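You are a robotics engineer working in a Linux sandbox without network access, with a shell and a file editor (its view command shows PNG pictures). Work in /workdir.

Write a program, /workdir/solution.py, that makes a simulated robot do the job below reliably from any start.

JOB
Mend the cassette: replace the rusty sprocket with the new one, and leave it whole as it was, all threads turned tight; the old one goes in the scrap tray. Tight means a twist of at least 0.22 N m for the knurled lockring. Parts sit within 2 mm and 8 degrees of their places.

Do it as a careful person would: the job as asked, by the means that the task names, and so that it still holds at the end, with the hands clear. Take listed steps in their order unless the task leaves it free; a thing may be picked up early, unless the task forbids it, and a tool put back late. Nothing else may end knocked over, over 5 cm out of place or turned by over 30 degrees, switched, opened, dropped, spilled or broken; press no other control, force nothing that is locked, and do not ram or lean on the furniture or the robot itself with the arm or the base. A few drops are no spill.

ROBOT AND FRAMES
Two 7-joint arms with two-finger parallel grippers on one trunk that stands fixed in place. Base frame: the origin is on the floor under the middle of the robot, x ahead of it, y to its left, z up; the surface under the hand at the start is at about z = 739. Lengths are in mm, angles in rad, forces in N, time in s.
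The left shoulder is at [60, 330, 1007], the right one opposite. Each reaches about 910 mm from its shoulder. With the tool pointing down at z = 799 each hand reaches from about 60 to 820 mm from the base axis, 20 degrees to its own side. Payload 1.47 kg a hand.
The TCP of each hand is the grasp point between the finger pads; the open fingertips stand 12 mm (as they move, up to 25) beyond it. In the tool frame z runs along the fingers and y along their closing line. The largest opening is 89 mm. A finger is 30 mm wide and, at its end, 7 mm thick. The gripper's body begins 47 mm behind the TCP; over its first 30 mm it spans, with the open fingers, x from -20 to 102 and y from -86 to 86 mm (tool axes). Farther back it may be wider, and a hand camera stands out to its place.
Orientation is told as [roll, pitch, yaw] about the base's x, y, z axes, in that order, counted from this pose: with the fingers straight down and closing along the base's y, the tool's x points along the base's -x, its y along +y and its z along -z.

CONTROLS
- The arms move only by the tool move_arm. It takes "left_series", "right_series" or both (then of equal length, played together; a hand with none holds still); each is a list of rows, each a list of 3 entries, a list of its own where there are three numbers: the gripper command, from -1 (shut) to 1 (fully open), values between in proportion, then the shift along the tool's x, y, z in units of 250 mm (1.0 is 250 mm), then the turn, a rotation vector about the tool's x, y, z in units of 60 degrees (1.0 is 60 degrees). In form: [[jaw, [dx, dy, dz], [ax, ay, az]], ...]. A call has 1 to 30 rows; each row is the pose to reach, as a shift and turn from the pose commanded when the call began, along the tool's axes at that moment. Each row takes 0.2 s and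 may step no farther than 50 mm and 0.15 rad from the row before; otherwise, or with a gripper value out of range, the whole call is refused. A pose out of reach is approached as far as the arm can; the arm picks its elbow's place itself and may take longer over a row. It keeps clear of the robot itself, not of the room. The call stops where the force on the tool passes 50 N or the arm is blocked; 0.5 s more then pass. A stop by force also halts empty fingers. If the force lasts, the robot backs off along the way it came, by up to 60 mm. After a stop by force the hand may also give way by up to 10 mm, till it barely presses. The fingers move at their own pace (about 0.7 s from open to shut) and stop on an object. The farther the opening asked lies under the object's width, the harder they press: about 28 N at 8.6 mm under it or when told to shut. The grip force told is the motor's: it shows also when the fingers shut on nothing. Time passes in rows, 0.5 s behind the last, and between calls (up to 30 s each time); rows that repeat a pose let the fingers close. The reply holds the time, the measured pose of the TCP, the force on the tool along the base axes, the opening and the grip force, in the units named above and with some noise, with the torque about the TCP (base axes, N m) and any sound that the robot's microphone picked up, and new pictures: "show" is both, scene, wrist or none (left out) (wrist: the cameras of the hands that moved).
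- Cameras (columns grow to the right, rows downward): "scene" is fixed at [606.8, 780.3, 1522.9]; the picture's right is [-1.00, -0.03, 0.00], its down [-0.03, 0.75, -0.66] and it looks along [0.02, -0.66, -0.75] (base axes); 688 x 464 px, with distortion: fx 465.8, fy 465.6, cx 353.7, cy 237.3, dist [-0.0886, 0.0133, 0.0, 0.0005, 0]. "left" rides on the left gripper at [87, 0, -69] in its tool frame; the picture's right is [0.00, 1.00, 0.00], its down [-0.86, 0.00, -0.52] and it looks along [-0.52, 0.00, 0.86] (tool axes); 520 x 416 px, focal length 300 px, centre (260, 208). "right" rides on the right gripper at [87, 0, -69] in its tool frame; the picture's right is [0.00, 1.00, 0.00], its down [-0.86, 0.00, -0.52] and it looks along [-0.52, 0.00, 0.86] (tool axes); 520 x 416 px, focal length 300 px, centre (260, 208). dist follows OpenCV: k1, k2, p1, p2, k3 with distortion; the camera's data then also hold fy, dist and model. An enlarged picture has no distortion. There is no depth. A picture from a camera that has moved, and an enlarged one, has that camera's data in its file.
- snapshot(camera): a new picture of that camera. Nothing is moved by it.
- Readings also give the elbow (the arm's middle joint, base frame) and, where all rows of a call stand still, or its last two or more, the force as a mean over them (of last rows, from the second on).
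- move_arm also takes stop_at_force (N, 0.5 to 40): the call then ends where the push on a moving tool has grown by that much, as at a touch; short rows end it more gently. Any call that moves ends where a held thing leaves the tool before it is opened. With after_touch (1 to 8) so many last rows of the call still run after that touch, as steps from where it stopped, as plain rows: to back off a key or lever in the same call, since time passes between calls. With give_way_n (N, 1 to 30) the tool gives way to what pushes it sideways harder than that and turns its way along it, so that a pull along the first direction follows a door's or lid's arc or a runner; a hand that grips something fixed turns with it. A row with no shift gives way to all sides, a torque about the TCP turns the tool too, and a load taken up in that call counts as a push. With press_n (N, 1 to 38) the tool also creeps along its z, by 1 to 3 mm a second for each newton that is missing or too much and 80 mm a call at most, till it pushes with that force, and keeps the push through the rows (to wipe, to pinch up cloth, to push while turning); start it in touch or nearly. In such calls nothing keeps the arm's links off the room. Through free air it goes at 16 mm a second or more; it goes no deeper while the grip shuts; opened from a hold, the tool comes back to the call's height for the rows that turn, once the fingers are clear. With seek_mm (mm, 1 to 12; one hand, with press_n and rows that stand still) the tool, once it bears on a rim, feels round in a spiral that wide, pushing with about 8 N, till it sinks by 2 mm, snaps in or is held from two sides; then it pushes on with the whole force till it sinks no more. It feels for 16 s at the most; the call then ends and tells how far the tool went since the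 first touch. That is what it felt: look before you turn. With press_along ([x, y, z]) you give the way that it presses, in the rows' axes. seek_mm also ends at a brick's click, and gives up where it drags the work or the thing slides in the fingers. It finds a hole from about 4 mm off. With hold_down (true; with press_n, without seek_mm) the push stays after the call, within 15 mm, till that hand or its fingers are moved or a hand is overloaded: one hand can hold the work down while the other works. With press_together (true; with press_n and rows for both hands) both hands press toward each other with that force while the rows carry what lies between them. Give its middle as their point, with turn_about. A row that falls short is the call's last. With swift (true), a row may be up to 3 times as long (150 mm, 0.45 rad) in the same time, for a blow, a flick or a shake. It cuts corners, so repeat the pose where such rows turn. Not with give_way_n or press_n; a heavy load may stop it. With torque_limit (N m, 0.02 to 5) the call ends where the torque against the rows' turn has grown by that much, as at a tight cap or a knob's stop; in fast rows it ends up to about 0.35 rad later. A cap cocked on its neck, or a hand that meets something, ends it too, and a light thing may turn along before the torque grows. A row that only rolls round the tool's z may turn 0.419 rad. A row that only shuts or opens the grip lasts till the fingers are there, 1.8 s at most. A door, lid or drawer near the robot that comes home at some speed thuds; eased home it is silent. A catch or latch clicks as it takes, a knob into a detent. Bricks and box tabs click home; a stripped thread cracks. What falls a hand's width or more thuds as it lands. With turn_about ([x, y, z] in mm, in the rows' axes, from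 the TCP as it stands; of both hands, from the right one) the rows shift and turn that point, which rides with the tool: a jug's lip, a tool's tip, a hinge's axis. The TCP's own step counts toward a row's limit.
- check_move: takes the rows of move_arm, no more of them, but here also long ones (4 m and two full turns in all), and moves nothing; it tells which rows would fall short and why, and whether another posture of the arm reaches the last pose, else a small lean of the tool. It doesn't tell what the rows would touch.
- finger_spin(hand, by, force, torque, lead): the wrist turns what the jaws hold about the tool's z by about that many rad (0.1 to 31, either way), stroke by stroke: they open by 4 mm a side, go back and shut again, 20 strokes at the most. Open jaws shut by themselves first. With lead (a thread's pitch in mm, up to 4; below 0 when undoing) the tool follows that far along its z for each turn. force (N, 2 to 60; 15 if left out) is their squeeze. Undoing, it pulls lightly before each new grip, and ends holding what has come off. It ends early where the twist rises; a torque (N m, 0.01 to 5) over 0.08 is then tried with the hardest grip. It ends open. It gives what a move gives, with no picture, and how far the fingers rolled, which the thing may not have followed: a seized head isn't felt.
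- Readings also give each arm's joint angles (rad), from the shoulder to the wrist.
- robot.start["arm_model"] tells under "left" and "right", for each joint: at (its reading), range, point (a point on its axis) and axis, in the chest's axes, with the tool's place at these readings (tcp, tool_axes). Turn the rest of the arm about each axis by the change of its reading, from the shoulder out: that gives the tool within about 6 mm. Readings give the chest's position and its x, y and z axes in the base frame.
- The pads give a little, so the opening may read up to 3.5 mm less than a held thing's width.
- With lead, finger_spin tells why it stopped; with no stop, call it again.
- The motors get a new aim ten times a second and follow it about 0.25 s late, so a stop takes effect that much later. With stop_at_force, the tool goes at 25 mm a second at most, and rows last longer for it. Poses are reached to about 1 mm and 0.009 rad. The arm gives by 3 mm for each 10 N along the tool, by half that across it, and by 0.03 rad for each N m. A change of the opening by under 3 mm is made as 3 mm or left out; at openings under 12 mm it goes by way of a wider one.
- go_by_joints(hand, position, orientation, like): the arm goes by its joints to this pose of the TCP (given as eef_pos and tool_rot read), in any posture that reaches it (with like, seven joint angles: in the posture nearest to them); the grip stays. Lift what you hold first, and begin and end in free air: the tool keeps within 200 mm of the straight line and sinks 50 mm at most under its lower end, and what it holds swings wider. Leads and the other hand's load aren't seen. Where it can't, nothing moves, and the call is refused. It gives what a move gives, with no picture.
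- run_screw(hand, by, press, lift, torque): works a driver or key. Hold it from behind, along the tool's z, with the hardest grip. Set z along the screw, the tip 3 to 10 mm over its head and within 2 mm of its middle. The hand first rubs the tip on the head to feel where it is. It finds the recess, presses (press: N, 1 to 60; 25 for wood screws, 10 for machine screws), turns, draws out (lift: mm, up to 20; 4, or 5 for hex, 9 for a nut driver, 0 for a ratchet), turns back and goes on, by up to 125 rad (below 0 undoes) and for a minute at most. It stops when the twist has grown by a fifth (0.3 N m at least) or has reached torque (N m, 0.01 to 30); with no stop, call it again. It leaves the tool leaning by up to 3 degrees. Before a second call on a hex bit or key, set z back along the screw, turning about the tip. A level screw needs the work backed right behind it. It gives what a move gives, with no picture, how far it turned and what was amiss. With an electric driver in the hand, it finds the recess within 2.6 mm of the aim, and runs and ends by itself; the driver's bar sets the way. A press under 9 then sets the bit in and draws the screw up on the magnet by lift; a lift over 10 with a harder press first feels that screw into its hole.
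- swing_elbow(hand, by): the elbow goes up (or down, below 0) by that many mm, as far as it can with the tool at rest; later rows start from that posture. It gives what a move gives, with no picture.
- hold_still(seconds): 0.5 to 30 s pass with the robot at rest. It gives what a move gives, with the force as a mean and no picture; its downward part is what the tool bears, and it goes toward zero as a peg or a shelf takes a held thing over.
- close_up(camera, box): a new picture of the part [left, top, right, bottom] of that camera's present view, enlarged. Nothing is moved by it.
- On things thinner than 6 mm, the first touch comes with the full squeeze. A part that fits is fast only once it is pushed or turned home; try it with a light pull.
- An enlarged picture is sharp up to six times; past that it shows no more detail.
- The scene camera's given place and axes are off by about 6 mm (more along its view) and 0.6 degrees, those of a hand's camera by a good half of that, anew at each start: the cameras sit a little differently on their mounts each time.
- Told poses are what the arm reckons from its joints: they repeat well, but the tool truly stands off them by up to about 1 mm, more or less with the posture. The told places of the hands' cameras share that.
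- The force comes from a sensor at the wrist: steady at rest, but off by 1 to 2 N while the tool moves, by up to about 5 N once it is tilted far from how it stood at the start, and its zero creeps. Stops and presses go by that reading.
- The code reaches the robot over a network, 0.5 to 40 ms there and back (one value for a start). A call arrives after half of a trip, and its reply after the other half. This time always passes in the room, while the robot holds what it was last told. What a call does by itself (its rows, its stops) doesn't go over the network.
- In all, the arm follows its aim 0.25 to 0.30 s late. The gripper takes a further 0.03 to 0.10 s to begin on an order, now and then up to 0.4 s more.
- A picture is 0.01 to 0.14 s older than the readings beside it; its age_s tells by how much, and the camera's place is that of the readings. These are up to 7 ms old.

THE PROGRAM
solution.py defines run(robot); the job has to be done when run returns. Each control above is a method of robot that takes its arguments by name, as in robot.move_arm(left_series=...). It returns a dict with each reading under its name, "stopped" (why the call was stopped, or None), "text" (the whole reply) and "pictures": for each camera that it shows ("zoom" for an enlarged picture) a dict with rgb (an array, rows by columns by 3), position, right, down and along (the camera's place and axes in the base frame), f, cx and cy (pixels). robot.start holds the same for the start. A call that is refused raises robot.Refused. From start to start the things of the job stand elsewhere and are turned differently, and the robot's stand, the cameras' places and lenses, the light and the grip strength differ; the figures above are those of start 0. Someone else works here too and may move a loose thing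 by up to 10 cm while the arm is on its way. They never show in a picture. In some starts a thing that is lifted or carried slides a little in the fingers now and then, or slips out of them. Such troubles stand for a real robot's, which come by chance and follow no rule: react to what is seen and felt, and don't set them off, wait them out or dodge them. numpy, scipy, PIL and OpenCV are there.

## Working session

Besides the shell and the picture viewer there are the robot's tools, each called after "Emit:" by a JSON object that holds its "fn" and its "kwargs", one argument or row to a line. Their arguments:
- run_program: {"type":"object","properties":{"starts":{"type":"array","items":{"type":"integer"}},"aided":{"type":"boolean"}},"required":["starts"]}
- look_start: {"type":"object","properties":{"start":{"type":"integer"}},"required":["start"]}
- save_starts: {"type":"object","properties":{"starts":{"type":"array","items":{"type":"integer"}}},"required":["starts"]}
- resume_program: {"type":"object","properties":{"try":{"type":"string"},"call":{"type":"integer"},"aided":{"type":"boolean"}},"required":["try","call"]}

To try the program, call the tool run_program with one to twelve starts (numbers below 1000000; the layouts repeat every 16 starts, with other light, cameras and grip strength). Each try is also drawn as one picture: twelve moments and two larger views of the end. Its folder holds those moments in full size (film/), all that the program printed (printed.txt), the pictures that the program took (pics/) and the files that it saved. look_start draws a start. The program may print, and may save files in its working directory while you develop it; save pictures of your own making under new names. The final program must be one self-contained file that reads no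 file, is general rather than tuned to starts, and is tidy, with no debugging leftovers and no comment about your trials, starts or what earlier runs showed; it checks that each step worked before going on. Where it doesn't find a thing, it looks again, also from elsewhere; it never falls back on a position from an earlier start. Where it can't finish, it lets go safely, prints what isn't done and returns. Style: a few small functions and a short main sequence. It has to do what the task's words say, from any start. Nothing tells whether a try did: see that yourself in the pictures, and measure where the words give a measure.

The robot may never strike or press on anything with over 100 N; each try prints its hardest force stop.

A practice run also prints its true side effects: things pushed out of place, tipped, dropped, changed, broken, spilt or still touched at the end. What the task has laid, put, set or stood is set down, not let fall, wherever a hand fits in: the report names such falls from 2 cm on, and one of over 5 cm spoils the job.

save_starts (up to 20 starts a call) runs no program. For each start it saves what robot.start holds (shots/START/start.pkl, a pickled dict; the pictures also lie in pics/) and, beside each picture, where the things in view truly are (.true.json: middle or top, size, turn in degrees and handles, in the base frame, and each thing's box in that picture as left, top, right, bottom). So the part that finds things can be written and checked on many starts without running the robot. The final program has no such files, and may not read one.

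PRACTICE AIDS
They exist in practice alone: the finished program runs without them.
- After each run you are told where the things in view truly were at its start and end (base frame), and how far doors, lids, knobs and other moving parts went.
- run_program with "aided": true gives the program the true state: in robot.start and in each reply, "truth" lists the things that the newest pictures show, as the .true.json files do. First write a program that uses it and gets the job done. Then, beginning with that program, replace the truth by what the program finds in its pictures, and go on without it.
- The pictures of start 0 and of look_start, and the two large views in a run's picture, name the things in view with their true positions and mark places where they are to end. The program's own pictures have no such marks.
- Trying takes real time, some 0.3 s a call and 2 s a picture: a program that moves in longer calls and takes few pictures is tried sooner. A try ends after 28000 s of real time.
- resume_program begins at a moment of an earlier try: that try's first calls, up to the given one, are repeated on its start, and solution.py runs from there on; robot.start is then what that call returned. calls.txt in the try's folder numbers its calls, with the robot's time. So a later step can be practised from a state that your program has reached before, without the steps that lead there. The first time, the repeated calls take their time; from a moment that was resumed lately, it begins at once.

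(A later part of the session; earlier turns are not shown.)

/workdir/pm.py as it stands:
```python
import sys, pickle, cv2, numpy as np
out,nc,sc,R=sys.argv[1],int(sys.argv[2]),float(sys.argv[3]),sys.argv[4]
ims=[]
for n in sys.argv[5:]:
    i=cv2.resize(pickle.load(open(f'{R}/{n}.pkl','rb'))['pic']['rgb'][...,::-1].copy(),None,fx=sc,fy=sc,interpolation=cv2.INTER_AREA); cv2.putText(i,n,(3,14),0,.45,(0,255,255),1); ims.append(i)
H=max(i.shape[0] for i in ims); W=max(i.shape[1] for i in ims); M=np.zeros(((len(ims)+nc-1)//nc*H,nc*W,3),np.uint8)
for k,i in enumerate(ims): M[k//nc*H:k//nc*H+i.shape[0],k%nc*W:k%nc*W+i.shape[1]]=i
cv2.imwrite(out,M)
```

View /workdir/tmp/a.png

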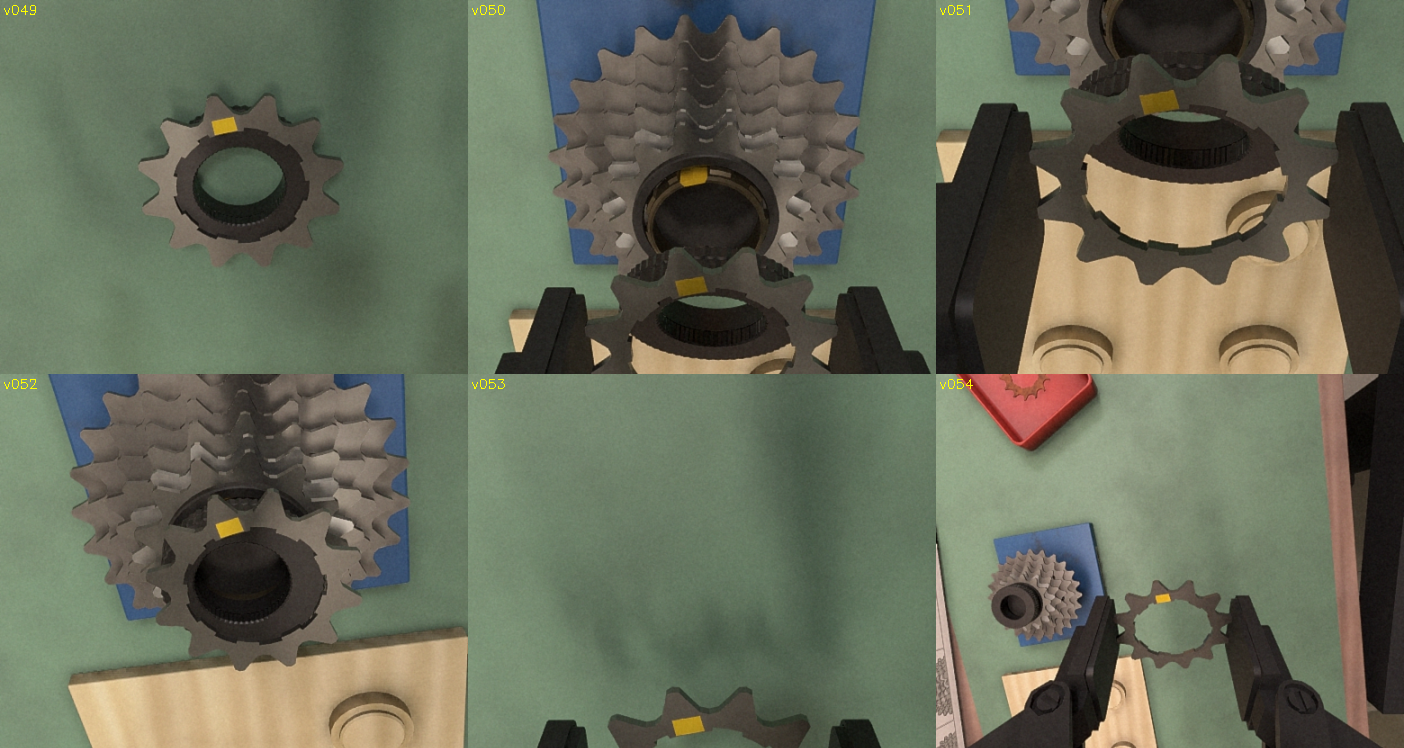

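```bash
cd /workdir && for d in runs/026_start1??; do [ -f $d/log.txt ] && echo $d $(grep calibrated $d/log.txt | tail -1 | awk '{print $NF}') $(grep '^released' $d/log.txt | head -5 | awk '{print $NF}'); done; ./lg 026_start105 | awk '/STATE 13 /,0' | grep -v 'scan\|contrast\|sight lockring\|mark\|spot'
```

```text
runs/026_start100 95.09 0.22 8.79 -0.2 2.73 -0.3
runs/026_start101 98.86 -0.24 8.99 -0.4 4.14 -0.44
runs/026_start102 94.17 0.7 9.34 -0.07 3.47 0.17
runs/026_start103 99.97 0.46 9.55 -0.82 2.51 -0.42
runs/026_start105 98.79 0.48 9.28 -0.16 2.73 -0.0
runs/026_start106 98.77 0.54 9.6 0.0 2.92 -0.12
runs/026_start107 94.07 0.06 8.23 -0.07 2.9 -0.13
runs/026_start108 92.64 0.52 9.0 -0.04 2.6 0.2
runs/026_start109 96.88 0.61 9.2 0.17 3.06 -0.2
runs/026_start110 93.46 0.47 9.08 -0.36 2.95 0.5
runs/026_start111 95.55 0.68 9.73 0.14 3.3 0.28
STATE 13 12 tooth sprocket astray -> hub t=558.5
released 12 tooth sprocket [443.9  212.75 740.7 ] 5.41
sight 12 tooth sprocket 0.8 [444.36 212.39 734.24] [ 0.45 -0.36 -6.46] -89.87 0.04
plan -1.85 67.63 8.59 0.15
depth [0.4  0.23 0.22]
grasped 12 tooth sprocket 51.12 [-14.34   1.26  23.84] [-0.7 -1.9  5.3]
MISHAP 12 tooth sprocket the lockring is nowhere to be seen
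STATE 14 12 tooth sprocket astray -> hub t=646.7
released 12 tooth sprocket [443.31 227.08 738.08] 2.79
sight 12 tooth sprocket 0.8 [442.08 227.04 734.08] [-1.23 -0.04 -4.01] -67.32 0.17
plan -2.22 -67.32 8.59 0.15
depth [ 0.18 -0.11  0.08]
grasped 12 tooth sprocket 51.12 [-13.3    0.1   24.04] [-0.6 -1.6  5. ]
MISHAP 12 tooth sprocket the lockring is nowhere to be seen
STATE 15 12 tooth sprocket astray -> hub t=747.4
released 12 tooth sprocket [444.43 226.4  736.81] 1.52
sight 12 tooth sprocket 0.8 [437.33 225.67 734.02] [-7.1  -0.73 -2.8 ] 91.03 0.24
plan -2.15 -66.47 8.59 0.15
depth [-0.19 -0.65  0.44]
grasped 12 tooth sprocket 51.12 [-13.52  -0.4   23.98] [-0.5 -1.9  4.9]
MISHAP 12 tooth sprocket the lockring is nowhere to be seen
STATE 16 12 tooth sprocket astray -> hub t=846.3
released 12 tooth sprocket [444.27 225.12 737.92] 2.63
sight 12 tooth sprocket 0.81 [443.82 225.58 734.06] [-0.45  0.46 -3.86] -112.57 0.36
plan -2.57 -90.07 8.59 0.15
depth [0.38 0.02 0.3 ]
grasped 12 tooth sprocket 51.12 [-13.52  -0.9   23.9 ] [-0.5 -1.6  5. ]
MISHAP 12 tooth sprocket the lockring is nowhere to be seen
STATE 17 12 tooth sprocket astray -> hub t=944.8
released 12 tooth sprocket [444.49 225.75 737.16] 1.87
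sight 12 tooth sprocket 0.81 [444.13 226.64 734.12] [-0.36  0.89 -3.05] 67.19 0.33
plan -1.8 -90.31 8.59 0.15
depth [ 0.22 -0.57  0.14]
grasped 12 tooth sprocket 51.12 [-13.65  -1.06  24.18] [-0.6 -2.   5.2]
MISHAP 12 tooth sprocket the lockring is nowhere to be seen
STATE 18 12 tooth sprocket astray -> hub t=1042.2
released 12 tooth sprocket [445.58 225.9  737.81] 2.53
sight 12 tooth sprocket 0.8 [439.17 227.07 734.18] [-6.41  1.17 -3.63] -113.43 0.44
plan -2.46 111.57 8.59 0.15
depth [-0.39  0.46  0.08]
grasped 12 tooth sprocket 51.12 [-14.68   0.81  23.46] [-0.7 -0.5  5.6]
MISHAP 12 tooth sprocket the lockring is nowhere to be seen
STATE 19 12 tooth sprocket astray -> hub t=1125.2
MISHAP 12 tooth sprocket the part slipped out of the fingers
STATE 20 12 tooth sprocket astray -> hub t=1138.2
MISHAP 12 tooth sprocket the part slipped out of the fingers
STATE 21 12 tooth sprocket astray -> hub t=1138.8
MISHAP 12 tooth sprocket the part slipped out of the fingers
STATE 22 12 tooth sprocket astray -> hub t=1139.6
sight 12 tooth sprocket 0.81 [451.61 226.13 734.04] [  8.33  -0.1  -10.14] -15.27 0.12
sight 12 tooth sprocket 0.8 [451.31 225.97 734.26] [-0.3  -0.16  0.22] -135.37 0.43
plan -2.55 -135.37 8.59 0.15
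depth [0.21 0.4  0.1 ]
grasped 12 tooth sprocket 51.12 [-14.19  -0.69  23.86] [-0.7 -2.   5.3]
MISHAP 12 tooth sprocket the lockring is nowhere to be seen
STATE 23 12 tooth sprocket astray -> hub t=1230.8
released 12 tooth sprocket [444.21 227.04 737.01] 1.72
sight 12 tooth sprocket 0.79 [439.79 227.53 734.2 ] [-4.42  0.49 -2.81] 91.07 0.37
plan -3.16 91.07 8.59 0.15
depth [ 0.13 -0.72  0.36]
grasped 12 tooth sprocket 51.12 [-14.06   1.36  23.62] [-1.3 -1.3  5.3]
MISHAP 12 tooth sprocket the lockring is nowhere to be seen
STATE 24 12 tooth sprocket astray -> hub t=1320.6
MISHAP 12 tooth sprocket the hand struck something
STATE 25 12 tooth sprocket astray -> hub t=1333.4
sight 12 tooth sprocket 0.64 [446.95 226.07 733.6 ] [  4.83  -0.19 -10.58] 1.13 0.09
plan -3.68 -88.87 8.59 0.15
depth [-0.85  0.06  0.86]
grasped 12 tooth sprocket 51.12 [-12.73  -0.79  24.44] [-1.6 -1.7  5.8]
MISHAP 12 tooth sprocket the lockring is nowhere to be seen
STATE 26 12 tooth sprocket astray -> hub t=1422.3
released 12 tooth sprocket [444.64 225.63 736.47] 1.18
sight 12 tooth sprocket 0.81 [454.1  226.02 733.9 ] [ 9.46  0.4  -2.56] -90.34 0.08
plan -1.94 -135.34 8.59 0.15
depth [ 0.59 -0.25  0.55]
grasped 12 tooth sprocket 51.12 [-14.32  -1.39  24.05] [-1.3 -2.4  5.3]
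MISHAP 12 tooth sprocket the lockring is nowhere to be seen
released 12 tooth sprocket [444.94 227.47 737.98] 2.69
```

```bash
cd /workdir && ./lg 026_start101 | awk '/STATE 11 /,/STATE 14 /'; echo; ./lg 026_start109 | grep -B6 -A22 MISHAP | grep -v 'contrast\|mark'
```

```text
STATE 11 12 tooth sprocket parked -> hub t=444.6
sight 12 tooth sprocket 0.76 [519.79  59.49 751.64] [-0.09  0.22  0.  ] -89.74 0.35
   mark [0.01 2.04] 0
   contrast 0.21
depth [-0.61 -0.09 -0.06]
grasped 12 tooth sprocket 51.38 [ 0.71 -0.09 20.26] [0.  0.4 0.7]
stand 0.51 0.49 [680.48  85.36 742.64] -81.7
held 12 tooth sprocket 0.3 [-0.8  -0.48 18.83] [-1.51 -0.38 -1.43] [-2.57  0.95  1.51]
held 12 tooth sprocket 0.42 [ 1.14  0.14 15.01] [ 0.43  0.23 -5.25] [-4.97  0.8  -0.22]
gap 12 tooth sprocket 0.6 [0.34 0.34 6.41] -0.07 [-0.4  0.   0.5]
gap 12 tooth sprocket 1.0 [ 0.85 -0.05  6.12] -0.24 [-1.4  0.6  3.5]
gap 12 tooth sprocket 1.4 [0.56 0.22 6.12] -0.07 [0.1 0.2 3.6]
gap 12 tooth sprocket 1.8 [0.69 0.12 6.22] 0.16 [0.1 0.5 3.3]
stand 0.53 0.51 [680.46  85.41 742.64] -81.73
held 12 tooth sprocket 0.72 [ 1.09  0.09 15.18] [-0.05 -0.05  0.18] [-2.05 -1.27  0.25]
gap 12 tooth sprocket 0.6 [0.47 0.28 6.91] -0.03 [ 0.2 -0.1  0.8]
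gap 12 tooth sprocket 1.0 [ 0.8  -0.26  6.72] 0.02 [-0.7  0.3  4. ]
gap 12 tooth sprocket 1.4 [ 0.71 -0.32  6.61] 0.02 [ 0.7 -0.7  3.8]
gap 12 tooth sprocket 1.8 [ 1.01 -0.79  6.72] 0.25 [ 0.6 -0.9  3.1]
stand 0.5 0.5 [680.66  85.54 742.64] -81.69
held 12 tooth sprocket 0.73 [ 1.14  0.08 15.15] [ 0.04 -0.01 -0.03] [-0.05  0.03 -0.05]
gap 12 tooth sprocket 0.6 [ 0.24 -0.13  7.26] 0.14 [0.2 0.  0.5]
gap 12 tooth sprocket 1.0 [ 1.1  -0.81  6.95] 0.14 [-1.8 -0.4  4. ]
gap 12 tooth sprocket 1.4 [ 0.35 -0.74  6.86] 0.03 [-0.1 -0.5  3.8]
gap 12 tooth sprocket 1.8 [ 0.46 -1.11  6.86] 0.14 [ 0.2 -0.8  3.3]
MISHAP 12 tooth sprocket the 12 tooth sprocket does not go onto the hub
STATE 12 12 tooth sprocket astray -> hub t=530.5
spot -12.0 -88.0 63.93
released 12 tooth sprocket [555.55 -17.47 750.05] 7.4
sight 12 tooth sprocket 0.85 [554.72 -17.14 741.3 ] [-0.84  0.33 -8.75] -89.51 0.12
   mark [0.01 1.57] 0
   contrast 0.51
plan -0.99 45.49 8.59 0.15
depth [0.09 0.23 0.36]
grasped 12 tooth sprocket 51.38 [-13.7    0.84  24.02] [0.4 0.2 3.4]
   overturned 0.36 0.66
sight lockring 0.66 [520.13  59.12 743.02] [ 0.22 -0.09  0.24] -1.56 1.19
   contrast 0.81
held 12 tooth sprocket 0.75 [-13.72   0.01  23.06] [-0.01 -0.83 -0.96] [-0.23 -1.02 -0.17]
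released 12 tooth sprocket [519.72  58.77 752.21] 9.56
STATE 13 12 tooth sprocket parked -> hub t=580.9
sight 12 tooth sprocket 0.76 [519.35  58.68 751.72] [-0.37 -0.08 -0.49] -44.79 0.3
   mark [0.01 2.01] 0
   contrast 0.2
depth [ 0.38 -0.17  0.36]
grasped 12 tooth sprocket 51.38 [-0.37 -0.01 20.78] [0.1 0.1 0.7]
stand 0.5 0.5 [680.41  85.21 742.64] -81.75
held 12 tooth sprocket 0.7 [ 0.21  0.24 20.56] [ 0.58  0.25 -0.22] [-0.28 -0.32 -0.01]
gap 12 tooth sprocket 0.6 [ 0.29 -0.06 -0.26] 0.02 [0.1 0.1 0.5]
released 12 tooth sprocket [680.69  85.15 832.84] 90.2
   felt 834.98 [-1.9  1.   4.8]
proud 12 tooth sprocket 0.19
STATE 14 lockring parked -> hub t=608.7

spot -46.0 -10.0 102.36
stand 0.51 0.5 [663.47  93.36 748.85] -80.61
depth [-0.26 -0.13  0.14]
grasped lockring 40.57 [ 0.23 -0.14 28.97] [0.  0.  0.2]
unscrewed 3
held lockring 0.49 [ 0.75 -0.07 27.17] [ 1.17  0.01 -1.54] [-0.01 -0.09 -0.01]
MISHAP lockring the part slipped out of the fingers
STATE 2 lockring astray -> parked t=178.0
spot -16.0 -82.0 63.54
   overturned 0.35 0.69
sight lockring 0.69 [506.8   68.58 750.36] [ 3.08  1.39 -7.2 ] 0.01 1.71
plan -0.28 45.01 0.0 0.0
depth [ 0.1  -0.28 -1.64]
grasped lockring 40.57 [-0.57  0.13 22.74] [ 1.  -0.5  2.2]
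held lockring 0.49 [ 0.21 -0.18 23.65] [ 0.78 -0.31  0.91] [-0.06  0.03 -0.01]
released lockring [533.98  -4.93 749.46] 0.61
STATE 3 12 tooth sprocket hub -> parked t=219.3
stand 0.54 0.52 [663.29  93.24 748.84] -80.61
depth [0.18 0.18 0.09]
grasped 12 tooth sprocket 51.09 [-0.13  0.19 20.91] [0.1 0.  0.1]
   overturned 0.32 0.64
sight lockring 0.64 [533.73  -4.48 749.51] [-0.25  0.44  0.05] 44.93 1.44
held 12 tooth sprocket 0.68 [-0.08 -0.14 21.15] [ 0.05 -0.33  0.24] [-0.06 -0.31  0.08]
released 12 tooth sprocket [533.58  -4.32 758.05] 9.2
STATE 4 upper spacer hub -> parked t=245.1
spot -48.0 8.0 63.54
stand 0.58 0.56 [663.44  93.13 748.83] -80.62
--
sight new sprocket 0.69 [566.32 421.41 767.21] [ 0.36 -0.29  0.22] -30.94 0.11
depth [0.23 0.36 0.01]
grasped new sprocket 59.15 [ 0.11  0.39 16.59] [0.2 0.1 0.4]
levered -2.7 [-4.06 -0.28 13.77]
MISHAP new sprocket the part slipped out of the fingers
STATE 9 new sprocket peg -> hub t=376.1
sight new sprocket 0.29 [543.9  412.   765.92] [-25.73  -9.63   8.35] -0.79 13.85
scan 0.62 [543.55 412.8  764.35] 0.0
sight new sprocket 0.6 [544.07 412.11 768.15] [ 0.51 -0.69  3.8 ] -0.61 0.08
depth [ 0.3  -0.31 -0.33]
grasped new sprocket 59.15 [-0.37 -0.02 16.25] [-0.1  0.2  0.5]
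levered -3.1 [-3.27 -1.41 12.17]
levered -0.4 [ 3.03  0.69 11.87]
stand 0.52 0.49 [663.66  93.03 748.84] -80.62
held new sprocket 0.69 [-0.46 -0.53 14.5 ] [-0.09 -0.51 -1.75] [ 1.04  0.59 -0.05]
gap new sprocket 0.6 [ 0.33 -0.2   5.24] 0.15 [ 0.2 -0.1  0.9]
released new sprocket [663.98  92.82 833.19] 84.35
   felt 829.59 [ 0.1 -0.2  4.2]
proud new sprocket -0.01
STATE 10 lower spacer parked -> hub t=439.9
sight lower spacer 0.95 [443.62  13.17 748.76] [-0.02 -0.19  0.11] -90.09 0.34
depth [ 0.07 -0.12 -0.57]
grasped lower spacer 40.57 [ 0.03  0.78 24.14] [-0.7 -0.7  3.2]
```

```bash
cd /workdir && awk '/STATE 19 /,/STATE 22 /' runs/026_start105/log.txt | cut -c1-250; awk '/STATE 24 /,/STATE 25 /' runs/026_start105/log.txt | cut -c1-300;  awk '/STATE 25 /,/picture/' runs/026_start105/log.txt | cut -c1-200; echo; awk '/grasped new/,/stand/' runs/026_start109/log.txt | grep 't=' | cut -c1-200
```

```text
STATE 19 12 tooth sprocket astray -> hub t=1125.2
      t=1126.6 [649.4 -48.9 976.3] yaw=90.1 w=50.5 [-0.3 -1.5  0.7] Tz=0.0 [ 0.5  0.7 -1.2]  
      t=1129.1 [484.5 285.6 977.2] yaw=90.1 w=50.5 [-0.2 -1.8  0.7] Tz=-0.01 [ 0.1 -0.1 -1.8]  
      t=1130.2 [485.3 284.5 977.1] yaw=90.1 w=50.5 [-0.3 -1.8  0.6] Tz=-0.01 [ 0.1 -0.1 -1.8]  
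   picture 145
spot -42.0 -22.0 92.39
      t=1131.6 [443.  211.8 879.5] yaw=89.9 w=50.5 [-0.4 -1.6  0.6] Tz=0.0 [ 0.2 -0.1 -1.3]  
      t=1132.9 [443.4 211.9 803. ] yaw=89.9 w=50.5 [-0.7 -1.4  1.1] Tz=-0.01 [ 0.2  0.1 -1.3]  
      t=1138.2 [444.2 211.4 760.8] yaw=90.0 w=0.0 [-0.8 -2.   2. ] Tz=-0.01 [ 0.2  0.2 -1.2] {'stop_at_force': 3} stopped in row 24 : the held thing left the tool
MISHAP 12 tooth sprocket the part slipped out of the fingers
STATE 20 12 tooth sprocket astray -> hub t=1138.2
      t=1138.8 [444.1 211.6 760.8] yaw=90.0 w=0.0 [-0.6 -1.9  1.7] Tz=0.0 [ 0.2  0.2 -1.2]  stopped in row 2 : the held thing left the tool
MISHAP 12 tooth sprocket the part slipped out of the fingers
STATE 21 12 tooth sprocket astray -> hub t=1138.8
      t=1139.6 [444.1 211.6 760.9] yaw=90.0 w=0.0 [-0.6 -2.   0.8] Tz=-0.01 [ 0.2  0.2 -1.2]  stopped in row 3 : the held thing left the tool
MISHAP 12 tooth sprocket the part slipped out of the fingers
STATE 22 12 tooth sprocket astray -> hub t=1139.6
STATE 24 12 tooth sprocket astray -> hub t=1320.6
      t=1322.0 [648.6 -48.6 977.1] yaw=89.8 w=50.5 [-1.  -1.7  0.8] Tz=0.05 [ 0.3  0.7 -1.2]  
      t=1324.3 [485.2 286.1 977.5] yaw=89.8 w=50.5 [-1.1 -1.6  0.9] Tz=0.07 [-0.1 -0.1 -1.9]  
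      t=1325.5 [485.4 286.1 977.1] yaw=89.8 w=50.5 [-1.1 -1.5  0.7] Tz=0.06 [-0.1 -0.1 -1.9]  
   picture 174
spot -42.0 -22.0 93.18
      t=1326.6 [443.6 212.7 879.5] yaw=89.9 w=50.5 [-1.2 -1.5  0.7] Tz=0.01 [ 0.  -0.1 -1.3]  
      t=1328.0 [443.3 212.1 802.8] yaw=89.9 w=50.5 [-1.1 -1.6  0.9] Tz=0.0 [ 0.   0.1 -1.2]  
      t=1333.4 [443.6 212.2 762. ] yaw=89.9 w=23.2 [-1.3 -1.6  1.5] Tz=0.0 [ 0.   0.2 -1.2] {'stop_at_force': 3} stopped in row 25 : the force on the tool passed its limit at 50 N (the readings are from after the stop)
MISHAP 12 tooth sprocket the hand struck something
STATE 25 12 tooth sprocket astray -> hub t=1333.4
STATE 25 12 tooth sprocket astray -> hub t=1333.4
      t=1334.5 [443.5 212.2 760.9] yaw=89.9 w=0.0 [-1.2 -1.7  1.4] Tz=0.01 [ 0.   0.2 -1.2]  
      t=1335.8 [443.6 212.1 761.6] yaw=89.9 w=8.0 [-1.2 -2.   2.9] Tz=0.0 [ 0.   0.2 -1.2]  
      t=1337.3 [443.7 212.8 878.4] yaw=89.9 w=8.0 [-1.1 -1.6  0.9] Tz=0.0 [ 0.  -0.1 -1.3]  
      t=1339.6 [441.5 226.1 878.6] yaw=24.7 w=88.9 [-0.8 -1.7  1.1] Tz=-0.01 [ 0.1 -0.1 -2.5]  
      t=1340.8 [441.5 226.1 878.6] yaw=24.8 w=88.9 [-0.9 -1.6  1. ] Tz=-0.01 [ 0.1 -0.1 -2.5]  
   picture 175

      t=363.4 [566.7 421.6 783.8] yaw=103.9 w=57.3 [-3.  -0.5  6.2] Tz=0.03 [ 0.1  0.4 -1.6] {'press_n': 6} 
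      t=365.9 [562.5 420.6 786.4] yaw=103.9 w=57.3 [-3.7  0.3  8.5] Tz=-0.06 [ 0.1  0.4 -1.6] {'press_n': 6} 
      t=368.2 [563.  421.3 796.8] yaw=103.7 w=57.3 [-0.5  0.1 -2.3] Tz=-0.02 [ 0.1  0.3 -1.6]  
      t=370.3 [567.4 421.5 784.4] yaw=103.9 w=57.3 [-1.6  0.2  1.4] Tz=-0.05 [ 0.1  0.4 -1.6]  
      t=371.9 [567.6 421.  782.9] yaw=103.9 w=57.3 [-2.2  0.2  3.3] Tz=-0.04 [ 0.1  0.4 -1.6] {'press_n': 6} 
      t=374.4 [572.1 421.2 785.6] yaw=104.1 w=56.7 [-1.6 -1.   3.6] Tz=-0.01 [ 0.   0.5 -1.6] {'press_n': 6} 
      t=376.1 [572.8 422.5 794.4] yaw=104.3 w=0.0 [-0.2  0.   1.6] Tz=0.0 [ 0.   0.5 -1.6]  stopped in row 4 : the held thing left the tool
STATE 9 new sprocket peg -> hub t=376.1
      t=377.2 [573.1 422.6 794.3] yaw=104.4 w=0.0 [-0.1  0.1  0.3] Tz=0.0 [ 0.   0.5 -1.6]  
      t=378.4 [573.1 422.6 794.2] yaw=104.4 w=9.9 [0.  0.1 0.4] Tz=0.0 [ 0.   0.5 -1.6]  
      t=379.9 [581.6 425.5 838.7] yaw=104.4 w=9.9 [0.2 0.  0.2] Tz=-0.01 [ 0.   0.5 -1.6]  
      t=381.3 [581.5 425.1 890.7] yaw=104.4 w=9.9 [0.  0.  0.3] Tz=0.0 [ 0.   0.4 -1.6]  
      t=382.6 [569.3 421.2 825.7] yaw=112.4 w=88.8 [-0.2  0.2  0.4] Tz=-0.01 [ 0.1  0.4 -1.4]  
      t=387.1 [569.3 421.5 890.3] yaw=112.4 w=88.8 [-0.2 -0.3  0.3] Tz=0.0 [ 0.1  0.2 -1.4]  
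      t=388.8 [569.  472.5 990.7] yaw=89.7 w=88.8 [-0.5  0.   0.9] Tz=0.01 [-0.2  0.3 -2.1]  
      t=390.0 [569.  472.4 990.5] yaw=89.7 w=88.8 [-0.4  0.1  1. ] Tz=0.01 [-0.2  0.3 -2.1]  
      t=392.4 [543.8 412.4 890.6] yaw=132.2 w=88.8 [-0.3  0.3  0.5] Tz=0.0 [ 0.1  0.2 -1. ]  
      t=393.7 [543.5 412.4 832. ] yaw=132.1 w=88.8 [-0.3  0.3  0.1] Tz=0.01 [ 0.1  0.3 -1.1]  
      t=398.8 [543.8 411.8 797.4] yaw=108.9 w=63.6 [-0.3  0.   0.3] Tz=-0.01 [ 0.   0.3 -1.5]  
      t=400.8 [544.  411.8 784.1] yaw=109.0 w=63.6 [-0.2  0.   0.5] Tz=0.0 [ 0.   0.4 -1.5] {'stop_at_force': 3} 
      t=401.9 [544.2 411.7 784.3] yaw=108.9 w=63.6 [-0.1  0.1  0.3] Tz=0.0 [ 0.   0.4 -1.5]  
      t=403.4 [544.2 411.8 784.4] yaw=108.6 w=57.3 [-0.1  0.2  0.5] Tz=0.01 [ 0.   0.4 -1.5]  
      t=404.9 [544.3 411.8 784.3] yaw=108.6 w=57.3 [-3.3 -0.2  6.3] Tz=0.02 [ 0.   0.4 -1.5] {'press_n': 6} 
      t=407.5 [540.2 410.8 786.3] yaw=108.7 w=57.3 [-3.9  0.3  8.9] Tz=-0.04 [ 0.1  0.3 -1.5] {'press_n': 6} 
      t=409.6 [540.8 410.7 796.8] yaw=108.5 w=57.3 [-0.6  0.2 -2.6] Tz=-0.05 [ 0.1  0.3 -1.4]  
      t=411.6 [544.8 411.9 785.5] yaw=108.7 w=57.3 [ 0.2 -0.1 -0.7] Tz=-0.02 [ 0.   0.4 -1.5]  
      t=413.1 [544.3 412.5 783.7] yaw=108.8 w=57.3 [-1.3  1.5  4.2] Tz=-0.02 [ 0.   0.4 -1.5] {'press_n': 6} 
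      t=415.8 [547.8 413.  785.6] yaw=108.9 w=57.3 [-0.4 -0.3  4.4] Tz=0.0 [-0.   0.5 -1.5] {'press_n': 6} 
      t=417.9 [547.1 412.8 796.5] yaw=108.8 w=57.3 [-0.3  0.   0.1] Tz=0.01 [-0.   0.4 -1.5]  
      t=419.1 [547.1 412.8 890.6] yaw=108.9 w=57.3 [ 0.   0.2 -0.3] Tz=0.01 [-0.   0.3 -1.5]  
      t=421.2 [664.8  93.9 906.6] yaw=54.4 w=57.3 [-0.1 -0.2  0.2] Tz=0.0 [ 0.3  0.7 -1.8]  
      t=422.4 [663.5  93.9 906.7] yaw=54.4 w=57.3 [-0.2  0.2  0.1] Tz=-0.01 [ 0.3  0.7 -1.8]  
```

```bash
cd /workdir && awk '/STATE 11 /,/gap/' runs/026_start101/log.txt | cut -c1-200 | tail -18; grep -h 'levered' runs/026_start*/log.txt | tr '\n' ';'
```

```text
      t=455.1 [519.7  60.1 772. ] yaw=90.0 w=56.4 [-0.5  0.2  0.4] Tz=0.01 [ 0.3  0.5 -0.9]  
depth [-0.61 -0.09 -0.06]
      t=456.6 [519.7  60.1 771.9] yaw=90.0 w=50.8 [0.  0.4 0.7] Tz=0.01 [ 0.3  0.5 -0.9]  
grasped 12 tooth sprocket 51.38 [ 0.71 -0.09 20.26] [0.  0.4 0.7]
      t=457.8 [518.8  60.1 886. ] yaw=90.0 w=50.8 [0.  0.3 0.2] Tz=0.0 [ 0.2  0.3 -1. ]  
      t=459.1 [680.1  84.  902.3] yaw=97.9 w=50.8 [0.2 0.5 0.8] Tz=-0.01 [ 0.2  0.8 -1. ]  
      t=460.3 [680.4  84.9 902.5] yaw=97.9 w=50.4 [0.  0.5 0.6] Tz=0.01 [ 0.2  0.8 -1. ]  
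   picture 46
stand 0.51 0.49 [680.48  85.36 742.64] -81.7
   picture 47
held 12 tooth sprocket 0.3 [-0.8  -0.48 18.83] [-1.51 -0.38 -1.43] [-2.57  0.95  1.51]
held 12 tooth sprocket 0.42 [ 1.14  0.14 15.01] [ 0.43  0.23 -5.25] [-4.97  0.8  -0.22]
      t=464.2 [679.1  85.5 854.8] yaw=97.6 w=50.4 [0.3 0.3 1.1] Tz=0.01 [ 0.3  0.7 -0.9]  
      t=465.2 [679.6  86.8 855.1] yaw=97.7 w=50.4 [0.3 0.4 0.9] Tz=-0.02 [ 0.3  0.7 -0.9]  
      t=466.2 [678.9  85.4 855.1] yaw=97.6 w=50.4 [0.4 0.1 0.3] Tz=0.0 [ 0.3  0.7 -0.9]  
      t=467.2 [679.5  86.4 855.3] yaw=97.6 w=50.4 [0.4 0.  1.3] Tz=0.01 [ 0.3  0.7 -0.9]  
      t=468.6 [679.5  86.3 854.5] yaw=97.7 w=50.4 [0.  0.  1.8] Tz=0.01 [ 0.3  0.7 -0.9] {'stop_at_force': 4} stopped in row 4 : F
gap 12 tooth sprocket 0.6 [0.34 0.34 6.41] -0.07 [-0.4  0.   0.5]
levered -2.7 [-2.09 -0.59 14.04];levered -0.1 [ 3.11  1.31 13.04];levered 0.1 [-3.89 -1.07 13.82];levered 0.2 [-5.71 -0.55 12.59];levered -0.5 [-4.36 -0.79 12.24];levered -0.1 [-6.02 -0.67 14.4 ];levered -0.5 [-3.87 -0.56 13.54];levered -0.4 [-3.27 -1.09 11.78];levered -2.8 [-3.62 -0.04 13.41];levered 0.0 [ 3.48  0.06 13.01];levered -2.7 [-4.06 -0.28 13.77];levered -3.1 [-3.27 -1.41 12.17];levered -0.4 [ 3.03  0.69 11.87];levered -0.3 [-4.05 -2.   15.52];levered -0.6 [-3.08 -2.14 14.8 ];
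```

```bash
cd /workdir && python3 pm.py tmp/a.png 3 0.9 runs/026_start101 v025 v047 v049; grep -n 'picture' runs/026_start110/log.txt | sed -n 1,3p >/dev/null; awk '/STATE 8 /,/STATE 9 /' runs/026_start110/log.txt | grep picture; awk '/STATE 11 /,/STATE 12 /' runs/026_start110/log.txt | grep picture | head -3
```

```text
   picture 38
   picture 39
   picture 40
   picture 41
   picture 42
   picture 43
   picture 46
   picture 47
   picture 48
```

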